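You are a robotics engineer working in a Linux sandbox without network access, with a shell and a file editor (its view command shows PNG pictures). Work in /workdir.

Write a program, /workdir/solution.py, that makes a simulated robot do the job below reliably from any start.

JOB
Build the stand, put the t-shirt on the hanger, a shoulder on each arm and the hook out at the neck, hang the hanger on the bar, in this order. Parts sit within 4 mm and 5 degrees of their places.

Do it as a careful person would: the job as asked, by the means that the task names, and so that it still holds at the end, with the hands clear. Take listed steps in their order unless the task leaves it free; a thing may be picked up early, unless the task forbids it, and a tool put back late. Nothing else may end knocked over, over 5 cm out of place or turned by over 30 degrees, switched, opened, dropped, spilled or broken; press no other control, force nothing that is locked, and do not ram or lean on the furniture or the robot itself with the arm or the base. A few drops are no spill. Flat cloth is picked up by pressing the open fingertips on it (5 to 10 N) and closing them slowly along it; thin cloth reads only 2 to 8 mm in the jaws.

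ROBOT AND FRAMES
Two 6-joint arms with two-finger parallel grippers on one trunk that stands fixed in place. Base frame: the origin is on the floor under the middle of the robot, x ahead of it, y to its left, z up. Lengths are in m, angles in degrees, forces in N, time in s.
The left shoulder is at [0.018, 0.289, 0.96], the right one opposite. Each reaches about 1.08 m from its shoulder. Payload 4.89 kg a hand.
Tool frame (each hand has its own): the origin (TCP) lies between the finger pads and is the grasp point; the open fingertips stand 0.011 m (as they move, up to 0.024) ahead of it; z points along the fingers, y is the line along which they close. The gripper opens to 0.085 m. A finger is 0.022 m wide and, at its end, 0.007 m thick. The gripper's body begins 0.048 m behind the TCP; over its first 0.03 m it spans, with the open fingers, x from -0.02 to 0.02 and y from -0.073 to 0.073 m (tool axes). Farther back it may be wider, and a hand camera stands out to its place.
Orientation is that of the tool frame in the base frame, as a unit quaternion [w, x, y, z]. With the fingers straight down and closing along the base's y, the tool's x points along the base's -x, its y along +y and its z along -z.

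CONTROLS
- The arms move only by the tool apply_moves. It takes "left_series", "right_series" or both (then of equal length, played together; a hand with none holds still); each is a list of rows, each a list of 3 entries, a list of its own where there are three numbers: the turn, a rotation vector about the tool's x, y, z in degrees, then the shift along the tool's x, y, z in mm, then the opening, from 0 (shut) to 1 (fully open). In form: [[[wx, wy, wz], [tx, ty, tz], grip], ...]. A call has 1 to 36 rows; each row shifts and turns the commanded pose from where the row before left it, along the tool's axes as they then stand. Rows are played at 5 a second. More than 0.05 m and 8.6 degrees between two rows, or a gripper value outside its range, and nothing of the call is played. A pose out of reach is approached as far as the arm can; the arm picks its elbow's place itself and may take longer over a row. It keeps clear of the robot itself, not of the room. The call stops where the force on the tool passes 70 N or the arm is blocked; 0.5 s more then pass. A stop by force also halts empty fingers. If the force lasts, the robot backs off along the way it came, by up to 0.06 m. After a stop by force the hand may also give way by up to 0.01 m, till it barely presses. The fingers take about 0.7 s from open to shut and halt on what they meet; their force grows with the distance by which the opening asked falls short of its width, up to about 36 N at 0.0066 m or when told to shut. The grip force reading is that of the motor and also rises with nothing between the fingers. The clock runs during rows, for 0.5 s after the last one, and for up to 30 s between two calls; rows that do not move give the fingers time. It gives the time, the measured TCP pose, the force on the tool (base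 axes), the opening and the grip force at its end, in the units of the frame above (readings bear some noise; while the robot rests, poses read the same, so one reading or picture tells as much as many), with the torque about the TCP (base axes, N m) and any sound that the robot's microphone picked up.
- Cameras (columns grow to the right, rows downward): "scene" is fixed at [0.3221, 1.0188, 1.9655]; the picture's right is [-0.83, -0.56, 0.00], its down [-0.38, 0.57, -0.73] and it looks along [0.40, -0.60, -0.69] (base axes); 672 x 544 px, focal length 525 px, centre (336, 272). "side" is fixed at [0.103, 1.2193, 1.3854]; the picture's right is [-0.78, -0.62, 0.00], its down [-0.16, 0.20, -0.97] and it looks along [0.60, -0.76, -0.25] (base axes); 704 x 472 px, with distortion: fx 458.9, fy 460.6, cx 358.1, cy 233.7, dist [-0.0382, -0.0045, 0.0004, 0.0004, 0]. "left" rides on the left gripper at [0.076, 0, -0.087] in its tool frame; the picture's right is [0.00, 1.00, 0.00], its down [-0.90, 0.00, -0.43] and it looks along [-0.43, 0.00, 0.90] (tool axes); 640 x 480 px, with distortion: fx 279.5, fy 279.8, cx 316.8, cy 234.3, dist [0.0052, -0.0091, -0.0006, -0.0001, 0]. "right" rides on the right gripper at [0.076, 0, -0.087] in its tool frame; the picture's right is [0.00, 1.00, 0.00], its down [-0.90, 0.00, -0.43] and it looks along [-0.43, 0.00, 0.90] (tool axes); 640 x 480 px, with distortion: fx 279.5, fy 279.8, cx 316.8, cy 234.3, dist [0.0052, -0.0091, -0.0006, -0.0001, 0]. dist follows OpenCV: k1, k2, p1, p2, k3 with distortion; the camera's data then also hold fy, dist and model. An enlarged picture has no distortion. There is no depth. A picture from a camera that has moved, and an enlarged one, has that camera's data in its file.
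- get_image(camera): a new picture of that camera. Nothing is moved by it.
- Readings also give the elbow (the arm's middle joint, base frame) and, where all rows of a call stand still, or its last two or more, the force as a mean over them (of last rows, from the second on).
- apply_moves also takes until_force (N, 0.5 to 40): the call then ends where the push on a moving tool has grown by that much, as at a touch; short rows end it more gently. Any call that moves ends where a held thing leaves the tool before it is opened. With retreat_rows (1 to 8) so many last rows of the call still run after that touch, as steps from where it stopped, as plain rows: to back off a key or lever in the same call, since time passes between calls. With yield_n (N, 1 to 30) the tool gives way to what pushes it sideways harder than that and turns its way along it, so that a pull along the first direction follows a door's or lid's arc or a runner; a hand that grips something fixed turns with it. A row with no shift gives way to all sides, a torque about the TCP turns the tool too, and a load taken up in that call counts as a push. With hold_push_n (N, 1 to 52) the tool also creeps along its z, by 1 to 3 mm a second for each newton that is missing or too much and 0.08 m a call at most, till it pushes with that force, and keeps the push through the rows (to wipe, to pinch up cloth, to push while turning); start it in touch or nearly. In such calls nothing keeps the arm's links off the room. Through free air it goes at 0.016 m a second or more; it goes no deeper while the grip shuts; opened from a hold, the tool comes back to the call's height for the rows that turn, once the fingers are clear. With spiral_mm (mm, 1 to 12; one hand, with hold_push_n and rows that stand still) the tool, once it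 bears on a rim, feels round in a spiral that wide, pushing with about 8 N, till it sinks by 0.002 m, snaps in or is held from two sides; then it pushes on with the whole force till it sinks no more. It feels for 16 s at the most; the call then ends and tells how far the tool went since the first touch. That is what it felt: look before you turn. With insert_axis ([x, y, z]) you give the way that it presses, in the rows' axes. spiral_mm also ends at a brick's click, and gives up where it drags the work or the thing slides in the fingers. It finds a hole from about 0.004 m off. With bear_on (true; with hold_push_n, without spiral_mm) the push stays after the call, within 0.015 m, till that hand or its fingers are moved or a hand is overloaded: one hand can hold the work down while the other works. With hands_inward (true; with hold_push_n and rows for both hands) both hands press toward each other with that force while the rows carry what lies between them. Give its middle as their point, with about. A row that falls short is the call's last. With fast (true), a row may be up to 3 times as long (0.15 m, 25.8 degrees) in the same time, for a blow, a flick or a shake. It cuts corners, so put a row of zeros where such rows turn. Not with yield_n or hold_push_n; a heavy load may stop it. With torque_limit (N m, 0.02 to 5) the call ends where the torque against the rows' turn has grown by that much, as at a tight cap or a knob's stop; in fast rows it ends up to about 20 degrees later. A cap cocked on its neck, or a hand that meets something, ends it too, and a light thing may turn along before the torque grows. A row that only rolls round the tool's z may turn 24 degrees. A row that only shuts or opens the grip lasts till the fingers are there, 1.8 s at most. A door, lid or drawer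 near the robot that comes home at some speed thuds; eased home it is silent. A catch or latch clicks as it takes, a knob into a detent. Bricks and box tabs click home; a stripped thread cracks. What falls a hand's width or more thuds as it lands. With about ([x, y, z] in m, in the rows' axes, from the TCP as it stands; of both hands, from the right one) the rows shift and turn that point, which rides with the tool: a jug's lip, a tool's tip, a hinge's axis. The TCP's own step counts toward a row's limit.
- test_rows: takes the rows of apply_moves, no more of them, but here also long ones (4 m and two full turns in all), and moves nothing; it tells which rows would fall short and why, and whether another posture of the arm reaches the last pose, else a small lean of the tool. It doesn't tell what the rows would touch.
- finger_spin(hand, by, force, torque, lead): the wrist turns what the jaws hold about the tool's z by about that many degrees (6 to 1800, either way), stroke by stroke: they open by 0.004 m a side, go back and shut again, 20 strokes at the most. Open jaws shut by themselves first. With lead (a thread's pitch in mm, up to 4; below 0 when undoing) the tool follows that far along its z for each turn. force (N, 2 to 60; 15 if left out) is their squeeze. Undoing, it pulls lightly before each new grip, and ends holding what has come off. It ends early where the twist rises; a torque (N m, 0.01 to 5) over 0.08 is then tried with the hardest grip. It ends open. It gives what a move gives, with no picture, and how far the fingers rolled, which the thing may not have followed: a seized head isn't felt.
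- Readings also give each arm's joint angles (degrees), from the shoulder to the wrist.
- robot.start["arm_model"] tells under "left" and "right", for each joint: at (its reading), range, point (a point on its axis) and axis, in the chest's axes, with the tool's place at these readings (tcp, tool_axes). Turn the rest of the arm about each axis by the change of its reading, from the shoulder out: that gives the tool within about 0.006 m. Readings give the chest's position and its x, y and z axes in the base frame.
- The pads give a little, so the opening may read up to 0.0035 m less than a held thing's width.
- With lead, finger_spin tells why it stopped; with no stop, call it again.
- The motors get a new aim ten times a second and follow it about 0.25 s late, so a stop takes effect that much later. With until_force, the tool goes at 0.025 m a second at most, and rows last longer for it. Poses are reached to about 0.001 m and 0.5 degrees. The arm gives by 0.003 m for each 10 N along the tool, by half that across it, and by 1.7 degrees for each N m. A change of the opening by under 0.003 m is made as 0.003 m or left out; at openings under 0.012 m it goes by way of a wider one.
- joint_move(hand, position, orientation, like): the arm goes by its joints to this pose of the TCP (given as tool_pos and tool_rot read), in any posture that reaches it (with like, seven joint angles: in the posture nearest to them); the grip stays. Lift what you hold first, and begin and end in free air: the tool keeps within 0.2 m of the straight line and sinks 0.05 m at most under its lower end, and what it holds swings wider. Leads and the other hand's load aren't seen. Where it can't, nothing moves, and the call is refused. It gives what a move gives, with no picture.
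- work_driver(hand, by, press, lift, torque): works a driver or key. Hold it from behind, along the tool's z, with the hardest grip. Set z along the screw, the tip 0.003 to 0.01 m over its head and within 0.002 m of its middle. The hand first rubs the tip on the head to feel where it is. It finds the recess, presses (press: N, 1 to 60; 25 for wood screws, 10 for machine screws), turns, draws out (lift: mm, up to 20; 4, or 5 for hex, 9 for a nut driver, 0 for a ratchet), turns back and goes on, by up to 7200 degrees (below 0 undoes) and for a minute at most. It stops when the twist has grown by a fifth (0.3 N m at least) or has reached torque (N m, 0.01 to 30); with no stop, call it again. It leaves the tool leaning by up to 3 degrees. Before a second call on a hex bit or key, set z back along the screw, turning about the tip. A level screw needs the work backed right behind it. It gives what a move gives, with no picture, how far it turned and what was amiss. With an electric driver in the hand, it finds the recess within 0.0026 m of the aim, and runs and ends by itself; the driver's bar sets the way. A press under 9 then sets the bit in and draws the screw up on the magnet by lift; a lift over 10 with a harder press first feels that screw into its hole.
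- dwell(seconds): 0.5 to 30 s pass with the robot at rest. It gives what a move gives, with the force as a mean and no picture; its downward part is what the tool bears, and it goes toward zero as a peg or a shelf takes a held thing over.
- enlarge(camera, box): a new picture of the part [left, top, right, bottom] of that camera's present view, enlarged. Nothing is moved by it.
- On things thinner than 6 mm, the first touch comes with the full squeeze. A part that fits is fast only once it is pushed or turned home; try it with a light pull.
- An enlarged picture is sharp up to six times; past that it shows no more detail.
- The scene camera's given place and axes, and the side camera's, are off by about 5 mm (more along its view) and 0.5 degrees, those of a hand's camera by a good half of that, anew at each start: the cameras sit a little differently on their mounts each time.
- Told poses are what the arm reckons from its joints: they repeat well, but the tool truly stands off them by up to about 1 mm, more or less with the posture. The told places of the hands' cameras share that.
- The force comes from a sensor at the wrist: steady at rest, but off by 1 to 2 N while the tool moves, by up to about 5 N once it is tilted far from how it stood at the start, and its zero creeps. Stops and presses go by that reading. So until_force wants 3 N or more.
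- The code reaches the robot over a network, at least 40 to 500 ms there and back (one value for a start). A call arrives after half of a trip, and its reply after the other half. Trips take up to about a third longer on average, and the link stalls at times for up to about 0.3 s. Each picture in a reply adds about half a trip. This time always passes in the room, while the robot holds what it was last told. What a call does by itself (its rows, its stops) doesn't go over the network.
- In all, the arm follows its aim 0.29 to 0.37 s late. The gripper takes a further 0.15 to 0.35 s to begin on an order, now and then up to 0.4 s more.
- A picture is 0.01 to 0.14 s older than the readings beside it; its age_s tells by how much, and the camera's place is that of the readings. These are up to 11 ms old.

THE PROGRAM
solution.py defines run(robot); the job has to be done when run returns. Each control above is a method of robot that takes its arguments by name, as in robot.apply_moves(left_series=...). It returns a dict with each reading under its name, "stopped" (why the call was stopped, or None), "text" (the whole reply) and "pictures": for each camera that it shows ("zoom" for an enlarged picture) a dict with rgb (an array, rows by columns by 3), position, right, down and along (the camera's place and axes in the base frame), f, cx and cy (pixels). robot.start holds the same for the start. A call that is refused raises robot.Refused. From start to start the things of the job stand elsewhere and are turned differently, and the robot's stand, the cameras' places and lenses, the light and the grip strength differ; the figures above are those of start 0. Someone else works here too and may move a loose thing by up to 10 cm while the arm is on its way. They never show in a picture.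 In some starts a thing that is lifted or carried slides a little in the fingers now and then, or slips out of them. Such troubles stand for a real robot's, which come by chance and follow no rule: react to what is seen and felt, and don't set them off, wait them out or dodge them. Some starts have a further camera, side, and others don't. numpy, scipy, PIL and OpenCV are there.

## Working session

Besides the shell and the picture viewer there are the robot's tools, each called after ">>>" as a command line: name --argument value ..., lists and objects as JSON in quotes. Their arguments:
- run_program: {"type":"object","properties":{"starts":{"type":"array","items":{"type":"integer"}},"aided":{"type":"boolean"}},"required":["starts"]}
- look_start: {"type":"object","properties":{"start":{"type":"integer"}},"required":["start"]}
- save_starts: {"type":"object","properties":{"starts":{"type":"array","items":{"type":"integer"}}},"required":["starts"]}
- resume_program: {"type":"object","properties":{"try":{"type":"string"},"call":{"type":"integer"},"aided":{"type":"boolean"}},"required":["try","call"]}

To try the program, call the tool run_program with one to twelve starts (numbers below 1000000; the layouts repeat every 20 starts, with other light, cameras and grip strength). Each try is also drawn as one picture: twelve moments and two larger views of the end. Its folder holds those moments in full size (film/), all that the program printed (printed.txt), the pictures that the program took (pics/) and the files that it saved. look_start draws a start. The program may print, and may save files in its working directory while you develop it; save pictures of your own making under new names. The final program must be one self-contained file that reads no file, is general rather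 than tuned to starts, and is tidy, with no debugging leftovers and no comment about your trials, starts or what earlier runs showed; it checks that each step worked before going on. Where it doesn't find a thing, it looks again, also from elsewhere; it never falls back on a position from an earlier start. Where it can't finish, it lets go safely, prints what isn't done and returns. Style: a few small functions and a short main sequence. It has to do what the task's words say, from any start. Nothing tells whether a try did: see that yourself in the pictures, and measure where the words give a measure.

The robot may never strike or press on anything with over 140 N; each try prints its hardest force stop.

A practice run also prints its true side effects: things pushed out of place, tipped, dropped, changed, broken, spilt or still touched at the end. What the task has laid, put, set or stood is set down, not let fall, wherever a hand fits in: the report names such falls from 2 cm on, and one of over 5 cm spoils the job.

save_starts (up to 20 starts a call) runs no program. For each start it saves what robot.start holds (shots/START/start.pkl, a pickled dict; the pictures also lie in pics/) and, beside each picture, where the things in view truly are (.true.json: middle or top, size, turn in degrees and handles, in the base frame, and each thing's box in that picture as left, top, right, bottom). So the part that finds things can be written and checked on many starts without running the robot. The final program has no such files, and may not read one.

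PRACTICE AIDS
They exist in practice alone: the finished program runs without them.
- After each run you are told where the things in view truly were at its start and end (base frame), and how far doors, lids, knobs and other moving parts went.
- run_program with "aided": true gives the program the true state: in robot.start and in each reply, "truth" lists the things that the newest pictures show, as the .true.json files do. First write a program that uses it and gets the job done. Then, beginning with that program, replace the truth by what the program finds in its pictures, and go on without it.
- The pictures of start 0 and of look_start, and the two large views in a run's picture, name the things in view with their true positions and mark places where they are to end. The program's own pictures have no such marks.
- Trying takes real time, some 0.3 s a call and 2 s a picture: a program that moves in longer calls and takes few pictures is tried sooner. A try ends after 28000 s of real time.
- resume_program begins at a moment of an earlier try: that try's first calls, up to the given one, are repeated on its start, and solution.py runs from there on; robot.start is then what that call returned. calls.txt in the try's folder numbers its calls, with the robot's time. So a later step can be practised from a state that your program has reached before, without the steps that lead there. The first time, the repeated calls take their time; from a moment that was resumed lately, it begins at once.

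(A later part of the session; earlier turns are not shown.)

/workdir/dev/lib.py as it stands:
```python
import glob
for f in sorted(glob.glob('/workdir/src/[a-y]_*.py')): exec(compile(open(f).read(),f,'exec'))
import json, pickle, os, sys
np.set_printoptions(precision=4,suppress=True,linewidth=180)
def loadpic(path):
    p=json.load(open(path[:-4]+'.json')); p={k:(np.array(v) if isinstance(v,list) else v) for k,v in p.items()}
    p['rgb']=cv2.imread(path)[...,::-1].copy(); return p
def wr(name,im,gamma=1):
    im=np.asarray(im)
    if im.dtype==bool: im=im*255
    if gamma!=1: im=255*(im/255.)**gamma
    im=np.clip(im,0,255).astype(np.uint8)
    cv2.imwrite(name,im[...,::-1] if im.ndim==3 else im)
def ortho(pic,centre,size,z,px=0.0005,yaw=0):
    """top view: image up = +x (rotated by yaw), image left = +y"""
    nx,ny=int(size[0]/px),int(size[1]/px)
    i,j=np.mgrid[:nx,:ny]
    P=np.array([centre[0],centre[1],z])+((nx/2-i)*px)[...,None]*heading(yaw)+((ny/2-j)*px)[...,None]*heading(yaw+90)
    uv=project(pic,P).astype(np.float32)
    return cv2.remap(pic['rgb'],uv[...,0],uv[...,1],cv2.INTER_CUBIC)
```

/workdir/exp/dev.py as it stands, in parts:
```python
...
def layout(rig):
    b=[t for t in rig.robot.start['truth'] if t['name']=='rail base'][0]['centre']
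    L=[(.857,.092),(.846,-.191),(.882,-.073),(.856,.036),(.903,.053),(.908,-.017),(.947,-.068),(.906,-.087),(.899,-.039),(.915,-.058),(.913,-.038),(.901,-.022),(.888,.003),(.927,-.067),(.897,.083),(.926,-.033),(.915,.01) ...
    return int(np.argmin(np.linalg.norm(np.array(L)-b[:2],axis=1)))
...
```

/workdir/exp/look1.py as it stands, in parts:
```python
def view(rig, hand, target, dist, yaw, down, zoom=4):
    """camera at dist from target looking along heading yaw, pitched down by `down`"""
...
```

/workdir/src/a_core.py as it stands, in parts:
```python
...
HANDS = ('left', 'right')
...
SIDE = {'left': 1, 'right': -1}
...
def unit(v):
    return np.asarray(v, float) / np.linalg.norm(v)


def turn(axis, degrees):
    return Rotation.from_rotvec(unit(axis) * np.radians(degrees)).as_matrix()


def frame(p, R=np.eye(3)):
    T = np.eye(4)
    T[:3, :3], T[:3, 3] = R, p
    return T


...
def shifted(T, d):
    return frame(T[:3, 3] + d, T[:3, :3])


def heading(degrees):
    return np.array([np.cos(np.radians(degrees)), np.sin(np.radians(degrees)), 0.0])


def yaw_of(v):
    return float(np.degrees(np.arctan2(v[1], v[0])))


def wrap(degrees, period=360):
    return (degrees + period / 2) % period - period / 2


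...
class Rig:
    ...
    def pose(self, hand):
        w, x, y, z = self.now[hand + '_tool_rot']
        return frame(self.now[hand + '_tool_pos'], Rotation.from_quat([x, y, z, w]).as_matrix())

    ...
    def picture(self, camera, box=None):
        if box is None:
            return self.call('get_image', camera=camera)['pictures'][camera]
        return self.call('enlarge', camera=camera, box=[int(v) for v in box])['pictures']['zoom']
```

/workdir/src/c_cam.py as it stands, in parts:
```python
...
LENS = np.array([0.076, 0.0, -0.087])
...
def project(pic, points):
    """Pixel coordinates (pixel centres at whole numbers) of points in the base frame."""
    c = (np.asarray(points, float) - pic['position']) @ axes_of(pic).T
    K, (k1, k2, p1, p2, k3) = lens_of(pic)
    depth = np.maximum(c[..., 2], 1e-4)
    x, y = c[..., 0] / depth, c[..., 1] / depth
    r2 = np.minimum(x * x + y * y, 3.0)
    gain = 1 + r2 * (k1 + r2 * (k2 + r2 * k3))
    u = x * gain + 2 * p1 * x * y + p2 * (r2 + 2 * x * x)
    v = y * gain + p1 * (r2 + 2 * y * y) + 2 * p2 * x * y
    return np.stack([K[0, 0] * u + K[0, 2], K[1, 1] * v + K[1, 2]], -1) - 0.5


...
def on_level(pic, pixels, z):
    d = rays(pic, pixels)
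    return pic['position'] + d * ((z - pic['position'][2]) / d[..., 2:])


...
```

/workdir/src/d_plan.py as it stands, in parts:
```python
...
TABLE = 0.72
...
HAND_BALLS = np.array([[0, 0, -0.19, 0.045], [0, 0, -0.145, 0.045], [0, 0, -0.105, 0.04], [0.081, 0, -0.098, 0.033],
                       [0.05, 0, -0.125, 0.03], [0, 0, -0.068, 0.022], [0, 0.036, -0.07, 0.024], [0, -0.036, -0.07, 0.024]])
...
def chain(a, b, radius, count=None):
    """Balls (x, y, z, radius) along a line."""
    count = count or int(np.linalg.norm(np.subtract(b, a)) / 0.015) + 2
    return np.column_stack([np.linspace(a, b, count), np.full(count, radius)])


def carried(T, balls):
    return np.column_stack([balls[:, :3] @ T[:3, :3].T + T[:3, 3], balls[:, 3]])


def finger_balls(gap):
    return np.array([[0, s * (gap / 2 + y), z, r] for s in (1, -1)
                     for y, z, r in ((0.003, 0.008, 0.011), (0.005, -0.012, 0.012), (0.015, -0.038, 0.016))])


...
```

View /tmp/m1.png

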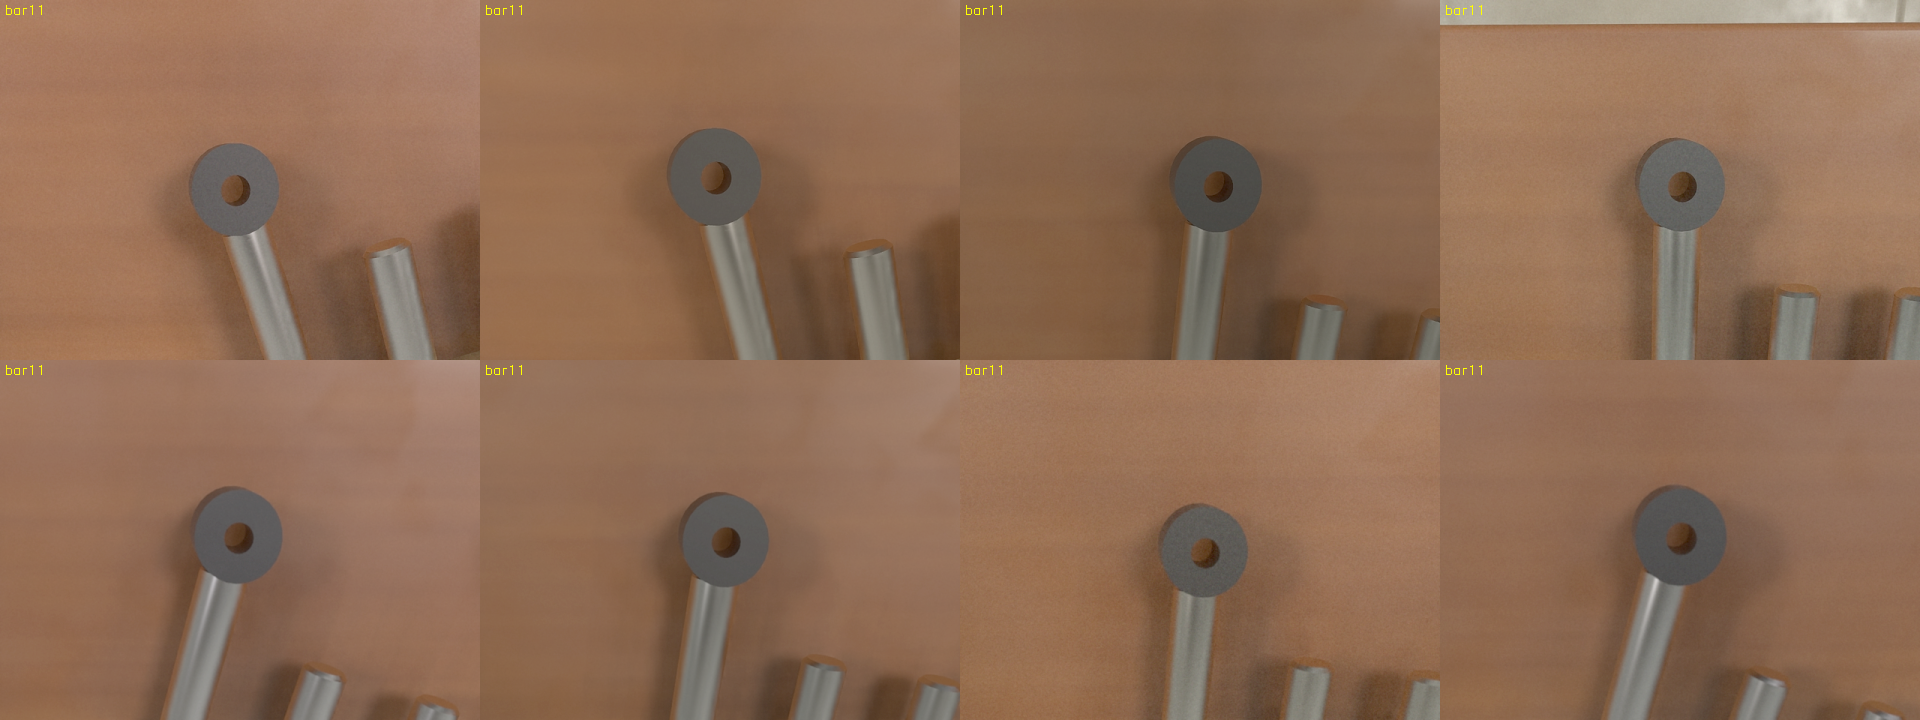

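```bash
cd /workdir && cat > src/e_parts.py <<'EOF'


# ---------------------------------------------------------------- the parts

def rod(a, b, radius):
    """A cylinder; plain numbers stand for heights on the part's own axis."""
    return (a * Z if np.isscalar(a) else np.array(a, float)), (b * Z if np.isscalar(b) else np.array(b, float)), radius


def lying(radius, tilt=90):
    return frame([0, 0, radius], turn(Y, tilt))


# A part's own frame has its origin in the face that goes on first and z up, as it sits in the stand.
SOLIDS = {
    'tube': [rod(0, 0.335, 0.008)],
    'joiner': [rod(0, 0.076, 0.0125)],
    'hook': [rod(0, 0.016, 0.0135), rod([0.013, 0, 0.0055], [0.047, 0, 0.0055], 0.0038),
             rod([0.047, 0, 0.0055], [0.061, 0, 0.0215], 0.0038)],
    'head': [rod(0, 0.043, 0.0125), rod(0.043, 0.072, 0.004)],
    'bar': [rod([-0.186, 0, 0.008], [0.186, 0, 0.008], 0.008), rod([-0.2, 0, 0], [-0.2, 0, 0.016], 0.0135),
            rod([0.2, 0, 0], [0.2, 0, 0.016], 0.0135)],
    'knob': [rod(0, 0.016, 0.011), rod(0.017, 0.023, 0.0125), rod(0.023, 0.028, 0.009), rod(0.028, 0.0315, 0.0045)],
}
RESTS = {
    'joiner': [np.eye(4), lying(0.0125)],
    'hook': [frame([0, 0, 0], turn(Y, 2)), frame([0, 0, 0.0135], turn(X, 90)), frame([0, 0, 0.0135], turn(X, -90)),
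             frame([0, 0, 0.018], turn(Y, -8) @ turn(X, 180))],
    'head': [np.eye(4), lying(0.0125)],
    'knob': [lying(0.011, 85), np.eye(4)],
}
COLOUR = {'joiner': 'black', 'hook': 'pink', 'head': 'white', 'knob': 'pink'}


def placed(T, points):
    return np.asarray(points) @ T[:3, :3].T + T[:3, 3]


def spokes(axis, count):
    u = unit(np.cross(axis, X if abs(unit(axis)[0]) < 0.9 else Y))
    angles = np.linspace(0, 2 * np.pi, count, endpoint=False)[:, None]
    return np.cos(angles) * u + np.sin(angles) * np.cross(unit(axis), u)


def balls_of(kind, T):
    return carried(T, np.vstack([chain(a, b, r) for a, b, r in SOLIDS[kind]]))


def middle_of(kind, T):
    a, b, _ = SOLIDS[kind][0]
    return placed(T, (a + b) / 2)
EOF
cat > src/f_see.py <<'EOF'


# ---------------------------------------------------------------- reading pictures

WOOD = np.array([1.0, 0.637, 0.44], np.float32)


def balanced(pic):
    """The picture with the light's colour and strength taken out, judged by the table's wood."""
    rgb = cv2.GaussianBlur(pic['rgb'].astype(np.float32), (0, 0), 0.7)
    some = rgb[::4, ::4].reshape(-1, 3)
    some = some[(some[:, 0] > 1.35 * some[:, 1]) & (some[:, 1] > 1.25 * some[:, 2]) & (some[:, 0] > 40)]
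    return rgb * WOOD / (np.median(some, 0) if len(some) > 200 else 130 * WOOD)


def colours(rgb):
    r, g, b = np.moveaxis(rgb, -1, 0)
    thing, grey = b > 0.86 * g, g > 0.86 * r
    black = (r < 0.55) & (g > 0.74 * r) & (b > 0.8 * g) | (r < 0.1)
    return {'table': ~thing & ~black & (g < 0.76 * r), 'black': black, 'grey': thing & grey & (g > 0.4),
            'white': thing & grey & (g > 0.72), 'pink': thing & ~grey & (g > 0.64 * r) & (r > 0.75),
            'cloth': (b > 0.92 * g) & (g < 0.7 * r) & (r < 0.95)}


def sample(image, pixels):
    flat = pixels.reshape(-1, 2).astype(np.float32)
    flat = np.resize(flat, (-(-len(flat) // 1000), 1000, 2))
    values = cv2.remap(image, flat[..., 0], flat[..., 1], cv2.INTER_LINEAR)
    return values.reshape((-1,) + image.shape[2:])[:pixels.size // 2].reshape(pixels.shape[:-1] + image.shape[2:])


class TopView:
    """Pictures redrawn as a map of a level plane: for each colour, the share of them that show it."""

    def __init__(self, pics, centre, half, pixel):
        self.pixel, self.eye = pixel, pics[0]['position']
        self.corner = np.array(centre) - [half[0], half[1], 0]
        grid = self.point(np.stack(np.meshgrid(np.arange(2 * half[1] / pixel), np.arange(2 * half[0] / pixel)), -1))
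        self.seen, sums = 0, {}
        for pic in pics:
            pixels = project(pic, grid)
            clear = sample(pic['clear'], pixels) > 0.99
            self.seen = self.seen + clear
            for name, mask in colours(sample(balanced(pic), pixels)).items():
                sums[name] = sums.get(name, 0) + (mask & clear)
        self.share = {name: (s / np.maximum(self.seen, 1)).astype(np.float32) for name, s in sums.items()}

    def point(self, pixels):
        return self.corner + self.pixel * (np.asarray(pixels)[..., 1:] * X + np.asarray(pixels)[..., :1] * Y)

    def pixels(self, points):
        """Where the first picture's camera sees points on the map."""
        rays_ = points - self.eye
        hits = self.eye + rays_ * (self.corner[2] - self.eye[2]) / rays_[..., 2:]
        return (hits - self.corner)[..., 1::-1] / self.pixel

    def figure(self, layers, yaws):
        """Score and pose of the best match of a flat figure, given as {colour: [(from, to, width)]}."""
        reach = int(max(np.abs(s[:2]).max() for strokes in layers.values() for s in strokes) * 1.3 / self.pixel) + 12
        best = (-1, None)
        for yaw in yaws:
            score = 1
            for colour, strokes in layers.items():
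                inner, gap, outer = np.zeros((3, 2 * reach + 1, 2 * reach + 1), np.float32)
                for a, b, width in strokes:
                    ends = np.round((np.array([a, b]) @ turn(Z, yaw)[1::-1, :2].T / self.pixel + reach) * 16).astype(int).tolist()
                    for canvas, more in ((inner, 0), (gap, 0.012), (outer, 0.028)):
                        cv2.line(canvas, *ends, 1, max(1, round((width + more) / self.pixel)), shift=4)
                kernel = inner / inner.sum() - (outer - gap) / (outer - gap).sum()
                score = score * np.maximum(cv2.filter2D(self.share[colour], -1, kernel, borderType=cv2.BORDER_CONSTANT), 0)
            _, top, _, at = cv2.minMaxLoc(score ** (1 / len(layers)))
            if top > best[0]:
                best = top, frame(self.point(at), turn(Z, yaw))
        return best


def matched(view, blob, corner, kind, T):
    """Shifts a part until its outline has the blob's centre; returns their overlap and the pose."""
    rings = [np.vstack([end + r * spokes(b - a, 14) for end in (a, b)]) for a, b, r in SOLIDS[kind]]
    centre = np.array(ndimage.center_of_mass(blob))[::-1]
    T = shifted(T, (view.point(centre + corner) - view.point(view.pixels(middle_of(kind, T)))) * [1, 1, 0])
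    for _ in range(3):
        drawn = np.zeros(blob.shape, np.uint8)
        for ring in rings:
            cv2.fillConvexPoly(drawn, cv2.convexHull(np.round((view.pixels(placed(T, ring)) - corner) * 16).astype(np.int32)), 1, shift=4)
        m = cv2.moments(drawn)
        if not m['m00']:
            return 0.0, T
        off = (centre - [m['m10'] / m['m00'], m['m01'] / m['m00']]) * view.pixel
        T = shifted(T, np.r_[off[::-1], 0] * (view.eye[2] - middle_of(kind, T)[2]) / (view.eye[2] - view.corner[2]))
    return (blob & (drawn > 0)).sum() / (blob | (drawn > 0)).sum(), T


def small_parts(view, kinds):
    """(overlap, kind, pose) of each small part that a one-picture map shows."""
    found = []
    for colour in sorted({COLOUR[k] for k in kinds}):
        grain = np.ones((max(2, round(0.002 / view.pixel)) | 1,) * 2, np.uint8)
        mask = cv2.morphologyEx(view.share[colour], cv2.MORPH_CLOSE, grain) > 0
        labels, _ = ndimage.label(mask)
        for k, box in enumerate(ndimage.find_objects(labels), 1):
            box = tuple(slice(max(s.start - int(0.015 / view.pixel), 0), s.stop + int(0.015 / view.pixel)) for s in box)
            blob = ndimage.binary_fill_holes(labels[box] == k)
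            rim = ndimage.binary_dilation(blob, iterations=int(0.005 / view.pixel)) & ~blob
            if not 3e-4 < blob.sum() * view.pixel ** 2 < 4e-3 or view.seen[box][rim].mean() < 0.95 or view.share['table'][box][rim].mean() < 0.4:
                continue

            def attempt(kind, rest, yaw):
                T = frame(view.point([box[1].start, box[0].start]) * [1, 1, 0] + TABLE * Z, turn(Z, yaw)) @ rest
                return *matched(view, blob, [box[1].start, box[0].start], kind, T), kind, rest, yaw

            tries = [attempt(kind, rest, yaw) for kind in COLOUR if COLOUR[kind] == colour for rest in RESTS[kind]
                     for yaw in range(0, 360, 20 if kind == 'hook' or rest[2, 2] < 0.9 else 360)]
            tries = sorted(tries, key=lambda t: -t[0])[:4]
            for step in (7, 3, 1):
                tries = [max([t] + [attempt(*t[2:4], t[4] + s) for s in (-step, step)], key=lambda t: t[0]) for t in tries]
            overlap, T, kind = max(tries, key=lambda t: t[0] + 0.03 * (t[3] is RESTS[t[2]][0]))[:3]
            if kind in kinds and overlap > 0.6:
                found.append((overlap, kind, T))
    return found


def outline(eye, T, solids):
    """Points on the edges that cylinders show to a camera, and the edges' directions there."""
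    points, directions = [], []
    for a, b, r in solids:
        a, b = placed(T, [a, b])
        axis = unit(b - a)
        out = spokes(axis, 28)
        for end, facing in ((a, -axis), (b, axis)) if np.linalg.norm(b - a) > 0.001 else ((b, axis),):
            shown = (out @ (eye - end) > 0) | (facing @ (eye - end) > 0)
            points += [end + r * out[shown]]
            directions += [np.cross(axis, out[shown])]
        line = np.linspace(a, b, min(int(np.linalg.norm(b - a) / 0.002), 40))
        for side in (r, -r):
            points += [line + side * unit(np.cross(axis, eye - a))]
            directions += [np.tile(axis, (len(line), 1))]
    return np.vstack(points), np.vstack(directions)


def edge_fit(pics, T, solids, shifts, turns=(), coarse=0.0012):
    """Moves a model within +-shifts and +-turns (rotation vectors) till it lies on the pictures' edges.

    Returns the share of its outline that found an edge, and the pose."""
    ranges = np.array([np.r_[s, 0, 0, 0] for s in shifts] + [np.r_[0, 0, 0, np.radians(t)] for t in turns])
    size = max(np.linalg.norm(p) + r for a, b, r in solids for p in (a, b))
    steps = coarse / (np.linalg.norm(ranges[:, :3], axis=1) + size * np.linalg.norm(ranges[:, 3:], axis=1))
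    best = np.zeros(len(ranges))
    for level in (1, 1 / 3, 1 / 9):
        scales = [np.arange(-(n := int(1 / s) if level == 1 else 3), n + 1) * s * level for s in steps]
        tries = best + np.stack(np.meshgrid(*scales), -1).reshape(-1, len(ranges))
        motions = tries @ ranges
        spins = Rotation.from_rotvec(motions[:, 3:]).as_matrix()
        scores = []
        for pic in pics:
            points, directions = outline(pic['position'], T, solids)
            blur = max(0.6 * coarse * level * pic['f'] / np.linalg.norm(T[:3, 3] - pic['position']), 1.0)
            image = cv2.GaussianBlur(np.sqrt(pic['rgb'].astype(np.float32) + 4), (0, 0), blur)
            slopes = [cv2.Sobel(image, -1, *d) * blur / 8 * pic['clear'][..., None] for d in ((1, 0), (0, 1))]
            pixels = project(pic, np.einsum('kij,nj->kni', spins, points - T[:3, 3]) + T[:3, 3] + motions[:, None, :3])
            along = project(pic, points + 0.001 * directions) - project(pic, points)
            along /= np.linalg.norm(along, axis=1, keepdims=True)
            across = np.linalg.norm(sample(slopes[0], pixels) * along[:, 1:] - sample(slopes[1], pixels) * along[:, :1], axis=-1)
            scores.append((across / (across + 0.3)).mean(1))
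        score = np.mean(scores, 0)
        k = np.argmax(score - 0.01 * np.abs(tries).max(1))
        best = tries[k]
    return score[k], frame(T[:3, 3] + motions[k, :3], spins[k] @ T[:3, :3])
EOF
cat >> dev/lib.py <<'EOF'
def loadrun(path,hand=None):
    p=json.load(open(path[:-4]+'.json')); tr=p.pop('truth'); p={k:(np.array(v) if isinstance(v,list) else v) for k,v in p.items()}
    p['rgb']=cv2.imread(path)[...,::-1].copy(); p['truth']=tr
    k=int(np.argmin([np.linalg.norm(placed(T,LENS)-p['position']) for T in p['tools']])); p['tool']=p['tools'][k]; p['hand']=HANDS[k]
    p['clear']=clear_of(p,carried(p['tool'],np.vstack([HAND_BALLS[[2,5,6,7]],finger_balls(p.get('gaps',[0.085]*2)[k])]))); return p
def tr(p,name): return [t for t in p['truth'] if t['name']==name]
NAMES={'joiner':'tube joiner','hook':'side hook','head':'post head','knob':'end knob','tube':'steel tube','bar':'top bar'}
EOF
cat >> src/c_cam.py <<'EOF'


def clear_of(pic, balls):
    """1 where none of the balls covers the picture."""
    mask = np.ones(pic['rgb'].shape[:2], np.float32)
    for ball in balls:
        towards = ball[:3] - pic['position']
        if towards @ pic['along'] > ball[3]:
            rim = project(pic, ball[:3] + ball[3] * spokes(towards, 12))
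            cv2.fillConvexPoly(mask, np.clip(rim, -9999, 9999).astype(np.int32), 0)
    return mask
EOF
cat > /tmp/a.py <<'EOF'
exec(open('/workdir/dev/lib.py').read())
import time
for d in sorted(glob.glob('runs/018_*')):
    t0=time.time(); pics=[loadrun(f) for f in sorted(glob.glob(d+'/sv_*.png'))]; s=''
    for p in pics:
        v=TopView([p],[0.75,p['position'][1],0.73],(0.33,0.45),0.0012); s+=' |'
        for o,k,T in small_parts(v,COLOUR):
            m=middle_of(k,T); t=min(tr(p,NAMES[k]),key=lambda t:np.linalg.norm(np.array(t['centre'])-m),default=None)
            e=np.linalg.norm((np.array(t['centre'])-m)[:2]) if t else 9
            s+=f" {k[:2]}{o:.2f}{'' if T[2,2]>0.9 else 'L'}:{e*1000:.0f}"
    print(d[9:],round(time.time()-t0,1),s)
    v=TopView(pics,[0.82,0,0.74],(0.38,0.8),0.002)
    if d.endswith('20'): wr('/tmp/m2.png',np.vstack([np.dstack([v.share['pink']+v.share['white'],v.share['grey'],v.share['black']+v.share['white']])*255,np.dstack([v.share['table'],v.share['cloth'],v.seen>0])*255]))
EOF
python3 /tmp/a.py
```

```text
start107 2.4  | kn0.68L:6 ho0.83:23 ho0.92:26 kn0.93L:7 he0.91:1 he0.91:2 | ho0.79:22 ho0.89:27 kn0.88L:6 he0.81:4 he0.84:7 | kn0.94L:8 ho0.87:26 ho0.76:21 kn0.91L:12 he0.73:3 he0.81:4 | kn0.90L:7
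start20 2.2  | ho0.78L:23 kn0.83L:6 kn0.92L:11 ho0.82:17 he0.90:5 he0.84:6 | ho0.75:19 kn0.83L:2 kn0.92L:7 ho0.91:24 he0.83:3 he0.86:3 | jo0.81:2 jo0.71:2 ho0.81:26 kn0.92L:8 kn0.84L:14 he0.77:12 | jo0.64:331
start208 3.4  | ho0.87:24 kn0.87L:8 ho0.85:27 kn0.93L:5 he0.73:8 he0.81:6 | ho0.79:16 kn0.94L:10 ho0.84:28 kn0.89L:3 | ho0.61L:582 ho0.79:26 kn0.85L:5 ho0.69:26 he0.81:4 he0.87:5 | jo0.65:9 jo0.69:199 ho0.60L:784 he0.80:6 he0.80:4 he0.63L:537
start26 3.1  | ho0.84:22 kn0.83L:5 ho0.80:23 kn0.88L:8 he0.84:3 he0.74:3 | ho0.80L:24 kn0.93L:9 ho0.72:24 kn0.87L:6 | ho0.74L:22 kn0.82L:7 ho0.87:22 kn0.79L:6 he0.77:1 he0.77:1 | ho0.77:28 he0.79:1
start33 2.5  | jo0.60:3 kn0.93L:11 ho0.87:25 ho0.89:24 kn0.91L:9 he0.84:2 he0.89:4 | ho0.81:24 he0.76:2 | jo0.63:8 kn0.80L:6 ho0.78:24 ho0.81:23 kn0.80L:7 he0.85:3 he0.84:0 | kn0.90L:6 ho0.74:23 kn0.91L:8 he0.85:1
start41 2.3  | ho0.80:26 kn0.86L:9 ho0.88L:31 kn0.94L:9 he0.71:11 | ho0.77:32 kn0.90L:12 | kn0.85L:5 ho0.84:25 kn0.82L:8 he0.72:3 he0.77:1 | ho0.66:28 kn0.87L:9 he0.68:1
start54 3.2  | jo0.65:5 kn0.86L:6 ho0.83:24 ho0.85:24 kn0.95L:7 he0.91:1 he0.82:1 | kn0.95L:8 ho0.83:25 ho0.82:24 kn0.78L:4 he0.75:2 | ho0.63L:621 kn0.89:2 ho0.76:23 kn0.84L:8 he0.79:3 he0.86:3 | kn0.78L:9
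start59 3.0  | jo0.66L:29 kn0.88L:10 ho0.89:24 ho0.90:25 kn0.91L:8 he0.79:4 he0.79:2 | kn0.79L:7 ho0.77L:22 ho0.79L:23 kn0.89L:7 | kn0.87L:8 ho0.82:21 ho0.81:22 kn0.83L:4 he0.86:4 he0.88:2 | kn0.87L:8 he0.87:4 he0.83:5
```

View /tmp/m2.png

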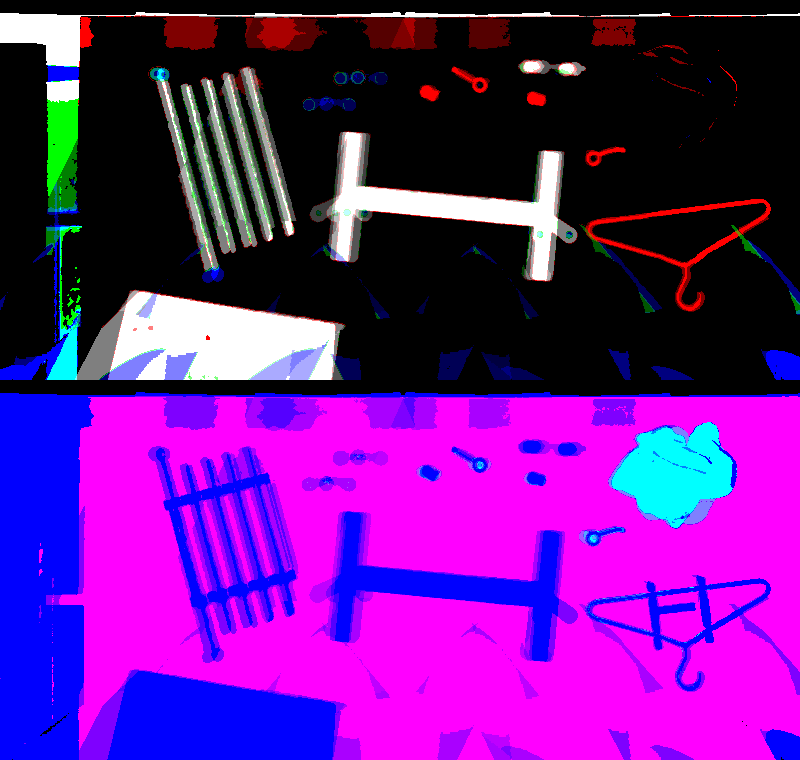

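```bash
cd /workdir && python3 - <<'EOF'
s=open('src/f_see.py').read()
a=s.index("def colours"); b=s.index("def sample")
s=s[:a]+'''def colours(rgb):
    r, g, b = np.moveaxis(rgb, -1, 0)
    grey, purple = (g > 0.86 * r) & (b > 0.86 * g), (g < 0.86 * r) & (b > 0.96 * g)
    cloth = purple & (g < 0.68 * r) & (r < 0.95)
    black = (r < 0.42) & ~cloth | (r < 0.6) & grey
    return {'table': (b < 0.96 * g) & (g < 0.86 * r) & ~black, 'black': black, 'grey': grey & (g > 0.4),
            'white': grey & (g > 0.72), 'pink': purple & ~cloth & (r > 0.7), 'cloth': cloth}


'''+s[b:]
open('src/f_see.py','w').write(s)
s=open('src/c_cam.py').read()
s=s.replace("rim = project(pic, ball[:3] + ball[3] * spokes(towards, 12))","rim = project(pic, ball[:3] + (ball[3] + 0.003) * spokes(towards, 12))")
open('src/c_cam.py','w').write(s)
EOF
cat > /tmp/a.py <<'EOF'
exec(open('/workdir/dev/lib.py').read())
import time
def corrected(p,x):
    R=p['tool'][:3,:3]; W=R@Rotation.from_rotvec(x[3:6]).as_matrix()@R.T
    return dict(p,position=p['position']+R@x[:3],**{k:W@p[k] for k in ('right','down','along')})
for d in sorted(glob.glob('runs/018_*')):
    cal={}
    for h in HANDS:
        pics=[loadrun(f) for f in sorted(glob.glob(d+f'/cal_{h}*.png'))]
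        b=tr(loadrun(d+'/sv_left0.png'),'rail base')[0]; s0=np.array([*b['centre'][:2],0.782])-SIDE[h]*0.2*heading(b['yaw'])
        t0=time.time(); fits=[edge_fit([p],frame(s0),[rod(0,0.0001,0.00845)],[0.012*X,0.012*Y]) for p in pics]
        px=[project(p,T[:3,3]) for p,(sc,T) in zip(pics,fits)]
        def res(x): return np.r_[np.concatenate([(on_level(corrected(p,x),u,0.782)[:2]-x[6:])/0.0003 for p,u in zip(pics,px)]),x[:3]/0.003,x[3:6]/0.005]
        r=optimize.least_squares(res,np.r_[np.zeros(6),s0[:2]],x_scale=0.003); cal[h]=r.x
        print(d[9:],h,np.round([f[0] for f in fits],2),'spread',np.std([f[1][:2,3] for f in fits],0)*1000,'t',r.x[:3]*1000,'w',np.degrees(r.x[3:6]).round(2),'rms',round(np.std(r.fun[:-6])*0.3,2),'sock',((r.x[6:]-s0[:2])*1000).round(1),round(time.time()-t0,1))
    s=''
    for f in sorted(glob.glob(d+'/[hjk]*[0-9].png')):
        nm=os.path.basename(f)[:-4]; k=nm.rstrip('0123456789')
        if k=='ho': continue
        p=loadrun(f); p=corrected(p,cal[p['hand']]); c=on_level(p,[320,240],0.73)
        v=TopView([p],c,(0.1,0.1),0.0005); r=small_parts(v,[k])
        if not r: s+=f' {nm}:none'; continue
        o,k,T=min(r,key=lambda q:np.linalg.norm(q[2][:3,3]-c))
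        m=placed(T,{'hook':[0.025,0,0.01],'knob':[0,0,0.016]}.get(k,[0,0,0.03])); t=min(tr(p,NAMES[k]),key=lambda t:np.linalg.norm(np.array(t['centre'])-m))
        e=(m-t['centre'])[:2]*1000; s+=f" {nm[:2]}{o:.2f}{'' if T[2,2]>0.9 else 'L'}({e[0]:.1f},{e[1]:.1f})"
        if k=='hook': s+=f"y{wrap(yaw_of(T[:3,0])-t['yaw']):.0f}"
        if k=='knob': s+=f"y{wrap(yaw_of(T[:3,2])-t['yaw']):.0f}"
    print('    ',s)
EOF
python3 /tmp/a.py 2>&1 | sed 's/  */ /g'
```

```text
start107 left [0.63 0.63 0.73 0.73] spread [1.1131 1.0039] t [ 1.4211 -0.0272 -0.0615] w [0. 0.04 0. ] rms 0.01 sock [ 0.1 -2.2] 0.2
start107 right [0.5 0.46 0.68 0.66] spread [0.3651 1.0729] t [ 1.8753 -0.0642 -1.8145] w [-0.03 -0.07 0.16] rms 0.19 sock [-0.9 -0.3] 0.2
 he0.97(-0.9,-0.9) he0.96(-1.0,-1.6) ho0.91(-0.1,-2.5)y0 ho0.95(-1.1,-1.3)y-1 jo0.87(1.6,-0.5) jo0.88(0.8,-0.0) kn0.89L(-1.6,-2.3)y174 kn0.89L(0.4,0.8)y-180
start20 left [0.84 0.81 0.8 0.84 0.8 ] spread [1.5 1.7274] t [-2.7122 -0.8344 3.5697] w [0.09 0.02 0.27] rms 0.08 sock [ 2.3 -0.6] 0.2
start20 right [0.87 0.87 0.84 0.88 0.86] spread [1.007 1.3597] t [-2.632 -0.5727 4.4642] w [-0.03 0. -0.18] rms 0.11 sock [-1.7 -0.1] 0.2
 he0.98(0.4,-0.3) he0.98(0.6,-0.3) ho0.95(1.0,-0.8)y0 ho0.94(0.7,-0.3)y-1 jo0.90(1.3,-0.9) jo0.91(0.9,-0.1) kn0.89L(0.5,-1.8)y178 kn0.89L(0.2,-0.8)y-180
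start208 left [0.8 0.83 0.84 0.83] spread [1.51 0.8165] t [-0.788 1.1436 3.6111] w [-0.02 0.15 0.05] rms 0.13 sock [-1.7 -0.2] 0.2
start208 right [0.56 0.43 0.56 0.63] spread [3.3658 3.6859] t [ 0.9887 -3.9013 -1.591 ] w [ 0.22 -0.04 0.23] rms 0.12 sock [ 1.4 -0.8] 0.2
 he0.94(0.3,-0.3) he0.95(0.3,-0.1) ho0.93(0.3,0.1)y0 ho0.92(-0.4,1.0)y0 jo0.87(0.3,0.4) jo0.88(0.5,0.5) kn0.87L(0.4,0.3)y-175 kn0.89L(-1.0,0.7)y-178
start26 left [0.44 0.49 0.57 0.56] spread [2.2171 1.6875] t [ 2.9875 1.842 -2.4801] w [-0.03 0. 0.23] rms 0.09 sock [-1.7 0.1] 0.2
start26 right [0.41 0.42 0.49 0.46] spread [1.5702 0.359 ] t [ 1.3914 0.1708 -5.2248] w [-0.07 -0.16 0.03] rms 0.17 sock [1.6 0.3] 0.2
 he0.95(-1.2,0.5) he0.94(0.1,0.3) ho0.90(-0.5,0.5)y0 ho0.92(-0.8,0.9)y-0 jo0.87(0.8,0.4) jo0.89(-0.1,0.3) kn0.88L(-1.2,-0.6)y-179 kn0.89L(-2.3,1.9)y-174
start33 left [0.81 0.74 0.85 0.79] spread [3.0768 2.7536] t [-1.4271 -3.7093 1.7408] w [ 0.09 -0.01 -0.04] rms 0.06 sock [-0.5 0.9] 0.2
start33 right [0.5 0.52 0.76 0.7 ] spread [1.7547 1.2092] t [-1.5772 0.4375 -0.7702] w [-0.05 -0.08 -0.03] rms 0.06 sock [0.4 0.3] 0.2
 he0.97(0.4,0.3) he0.96(0.3,0.9) ho0.91(-0.4,0.4)y0 ho0.92(-0.2,0.4)y0 jo0.92(0.2,-0.5) jo0.90(1.1,0.1) kn0.89L(-0.3,-1.2)y177 kn0.88L(-0.1,-1.4)y176
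start41 left [0.74 0.84 0.75 0.78] spread [4.1751 3.7528] t [2.5092 4.0829 1.0232] w [-0.12 0.08 -0.16] rms 0.11 sock [1.8 0.7] 0.2
start41 right [0.39 0.73 0.38 0.37 0.5 0.44] spread [1.1418 0.5375] t [ 0.6786 -0.5515 -4.0776] w [-0.15 -0.12 -0.25] rms 0.21 sock [-0.7 0.3] 0.3
 he0.94(0.6,-1.0) he0.95(0.2,-0.3) ho0.91(1.7,0.2)y1 ho0.93(0.9,-0.2)y-0 jo0.87(1.2,-0.7) jo0.87(1.0,-0.2) kn0.87L(1.7,1.1)y-178 kn0.88L(0.5,-1.0)y177
start54 left [0.43 0.44 0.61 0.53] spread [0.4372 0.7446] t [ 1.3165 0.0404 -3.0963] w [ 0.07 -0. 0.08] rms 0.15 sock [-0.2 -0.3] 0.2
start54 right [0.44 0.43 0.49 0.52] spread [2.0785 1.9345] t [ 2.9628 -1.4095 -3.1666] w [0.03 0.03 0.28] rms 0.2 sock [ 1.1 -0.7] 0.2
 he0.95(-0.0,-0.3) he0.95(-0.1,-0.7) ho0.93(0.6,-0.6)y1 ho0.94(-0.2,0.8)y0 jo0.85(1.2,0.3) jo0.88(0.8,0.1) kn0.89L(0.2,-0.5)y-178 kn0.88L(-0.5,0.5)y175
start59 left [0.51 0.46 0.81 0.72] spread [1.052 0.9632] t [-0.9969 -0.0537 -0.7808] w [-0.05 -0.05 0.2 ] rms 0.21 sock [-0.4 -0.7] 0.2
start59 right [0.83 0.81 0.86 0.82] spread [1.5902 1.6258] t [-2.5407 1.3219 4.4552] w [-0.1 0.03 -0. ] rms 0.12 sock [-2.5 0.9] 0.2
 he0.97(-1.3,0.3) he0.97(-0.9,0.8) ho0.96(-1.0,-1.1)y0 ho0.95(-0.4,-0.8)y-1 jo0.94(-0.8,0.1) jo0.93(-0.2,0.3) kn0.88L(-0.8,-1.0)y-177 kn0.90L(-3.2,0.1)y179
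```

```bash
cd /workdir && cat >> dev/lib.py <<'EOF'
def corrected_(p,x):
    R=p['tool'][:3,:3]; W=R@Rotation.from_rotvec(x[3:6]).as_matrix()@R.T
    return dict(p,position=p['position']+R@x[:3],**{k:W@p[k] for k in ('right','down','along')})
def calib18(d):
    cal={}
    for h in HANDS:
        pics=[loadrun(f) for f in sorted(glob.glob(d+f'/cal_{h}*.png'))]
        b=tr(loadrun(d+'/sv_left0.png'),'rail base')[0]; s0=np.array([*b['centre'][:2],0.782])-SIDE[h]*0.2*heading(b['yaw'])
        px=[project(p,edge_fit([p],frame(s0),[rod(0,0.0001,0.00845)],[0.012*X,0.012*Y])[1][:3,3]) for p in pics]
        def res(x): return np.r_[np.concatenate([(on_level(corrected_(p,x),u,0.782)[:2]-x[6:])/0.0003 for p,u in zip(pics,px)]),x[:3]/0.003,x[3:6]/0.005]
        cal[h]=optimize.least_squares(res,np.r_[np.zeros(6),s0[:2]],x_scale=0.003).x
    return cal
EOF
cat > /tmp/a.py <<'EOF'
exec(open('/workdir/dev/lib.py').read())
import time
ims=[]
for d in sorted(glob.glob('runs/018_*')):
    cal=calib18(d); L=lambda f:(lambda p:corrected_(p,cal[p['hand']]))(loadrun(f)); s=''
    for f in sorted(glob.glob(d+'/knob*[0-9].png')):
        p=L(f); c=on_level(p,[320,240],0.73); v=TopView([p],c,(0.1,0.1),0.0005)
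        o,k,T=min(small_parts(v,['knob']),key=lambda q:np.linalg.norm(q[2][:3,3]-c))
        sc,T2=edge_fit([p],T,[rod(0,0.014,0.011)],[0.003*X,0.003*Y],[12*Z])
        m=placed(T2,[0,0,0.016]); t=min(tr(p,'end knob'),key=lambda t:np.linalg.norm(np.array(t['centre'])-m)); e=(m-t['centre'])[:2]*1000
        s+=f" {sc:.2f}({e[0]:.1f},{e[1]:.1f})y{wrap(yaw_of(T2[:3,2])-t['yaw']-180):.1f}"
        im=p['rgb'].copy()
        for u in project(p,outline(p['position'],T2,SOLIDS['knob'])[0]): cv2.circle(im,tuple(np.round(u).astype(int)),1,(0,255,0),-1)
        u=project(p,m).astype(int); ims.append(im[u[1]-110:u[1]+110,u[0]-110:u[0]+110])
    pics=[L(f) for f in sorted(glob.glob(d+'/sv_*.png'))]; t0=time.time()
    v=TopView(pics,[0.85,0,0.73],(0.3,0.55),0.003)
    sc,B=v.figure({'white':[((-0.2,0),(0.2,0),0.03)]+[((x,-0.11),(x,0.11),0.03) for x in (-0.2,0.2)]},range(50,131,3)); b=tr(pics[0],'rail base')[0]
    s+=f" base {sc:.2f} {((B[:2,3]-b['centre'][:2])*1000).round()} {wrap(yaw_of(B[:3,0])-b['yaw'],180):.0f} {time.time()-t0:.1f}s"; t0=time.time()
    p=L(d+'/rack.png')
    v=TopView([p],[0.85,-0.45,0.746],(0.35,0.33),0.002)
    sc,B=v.figure({'grey':[((-0.17,0),(0.17,0),0.008)],'black':[((x,0),(x,0),0.024) for x in (-0.2,0.2)]},np.arange(-90,90,1.)); b=tr(p,'top bar')[0]
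    s+=f" bar {sc:.2f} {((B[:2,3]-b['centre'][:2])*1000).round()} {wrap(yaw_of(B[:3,0])-b['yaw'],180):.0f} {time.time()-t0:.1f}s"
    for k in range(6):
        cv2.line(v.share['grey'],*[np.round(v.pixels(placed(B,[x,0,0]))).astype(int).tolist() for x in (-0.2,0.2)],0,10)
        sc,B=v.figure({'grey':[((-0.163,0),(0.163,0),0.008)]},np.arange(-30,30,1.)); b=min(tr(p,'steel tube'),key=lambda t:np.linalg.norm(B[:2,3]-t['centre'][:2]))
        s+=f" t{sc:.2f}{((B[:2,3]-b['centre'][:2])*1000).round().astype(int)}{wrap(yaw_of(B[:3,0])-b['yaw']-90,180):.0f}"
        if k==4: break
    print(d[9:],s)
wr('/tmp/m2.png',np.vstack([np.hstack(ims[:4]),np.hstack(ims[4:8])]))
EOF
python3 /tmp/a.py 2>&1 | sed 's/  */ /g'
```

```text
start107 0.45(-0.7,-1.9)y-0.5 0.45(1.1,0.0)y0.0 base 0.78 [ 1. -1.] 0 0.2s bar 0.83 [7. 1.] 0 3.2s t1.00[ 0 -1]0 t1.00[-1 0]0 t0.99[7 2]1 t0.95[8 4]1 t0.42[ 10 100]-18
start20 0.46(1.0,-1.2)y-0.5 0.43(0.5,0.1)y-0.6 base 0.81 [-1. -0.] -2 0.2s bar 0.68 [ 5. -0.] 0 3.5s t1.00[0 0]0 t1.00[3 1]0 t0.98[6 1]1 t0.94[8 2]1 t0.67[ 54 130]-17
start208 0.36(-0.4,1.1)y0.1 0.43(-0.5,0.2)y4.8 base 0.82 [-1. -1.] 1 0.2s bar 0.68 [ 7. -2.] 0 3.2s t1.00[ 0 -2]0 t1.00[ 1 -2]0 t1.00[ 2 -1]0 t1.00[ 1 -1]0 t0.35[-61 63]4
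start26 0.40(-1.2,0.1)y-4.8 0.44(-2.1,0.9)y0.5 base 0.81 [-1. 1.] 0 0.2s bar 0.68 [ 5. -1.] 0 3.2s t1.00[1 1]0 t1.00[0 1]0 t1.00[0 1]0 t1.00[0 2]0 t0.19[112 62]8
start33 0.41(-0.0,-0.6)y-3.3 0.44(0.2,-0.8)y-4.3 base 0.81 [-2. -0.] 0 0.2s bar 0.30 [164. 132.] 4 3.3s t1.00[2 0]0 t1.00[3 0]0 t1.00[ 3 -1]0 t1.00[-32 -34]0 t0.37[-142 43]2
start41 0.37(1.1,0.9)y3.8 0.44(-0.2,-1.4)y0.4 base 0.84 [1. 1.] -1 0.2s bar 0.61 [4. 1.] 0 3.2s t1.00[ 1 -1]0 t1.00[1 0]0 t1.00[0 1]0 t1.00[0 1]0 t0.33[-64 95]10
start54 0.41(0.1,0.4)y-0.8 0.43(-0.4,-0.5)y-0.1 base 0.79 [-2. -3.] -1 0.2s bar 0.68 [ 6. -1.] 0 3.0s t1.00[ 1 -1]0 t1.00[ 0 -1]0 t1.00[-1 0]0 t1.00[0 0]0 t0.51[-48 96]7
start59 0.44(-0.4,-0.3)y-1.6 0.50(-2.4,0.4)y0.5 base 0.79 [-5. -0.] 0 0.2s bar 0.57 [ 27. 168.] 1 3.0s t1.00[-2 0]0 t1.00[0 0]0 t1.00[-1 2]0 t1.00[-36 -34]0 t0.37[-17 104]14
```

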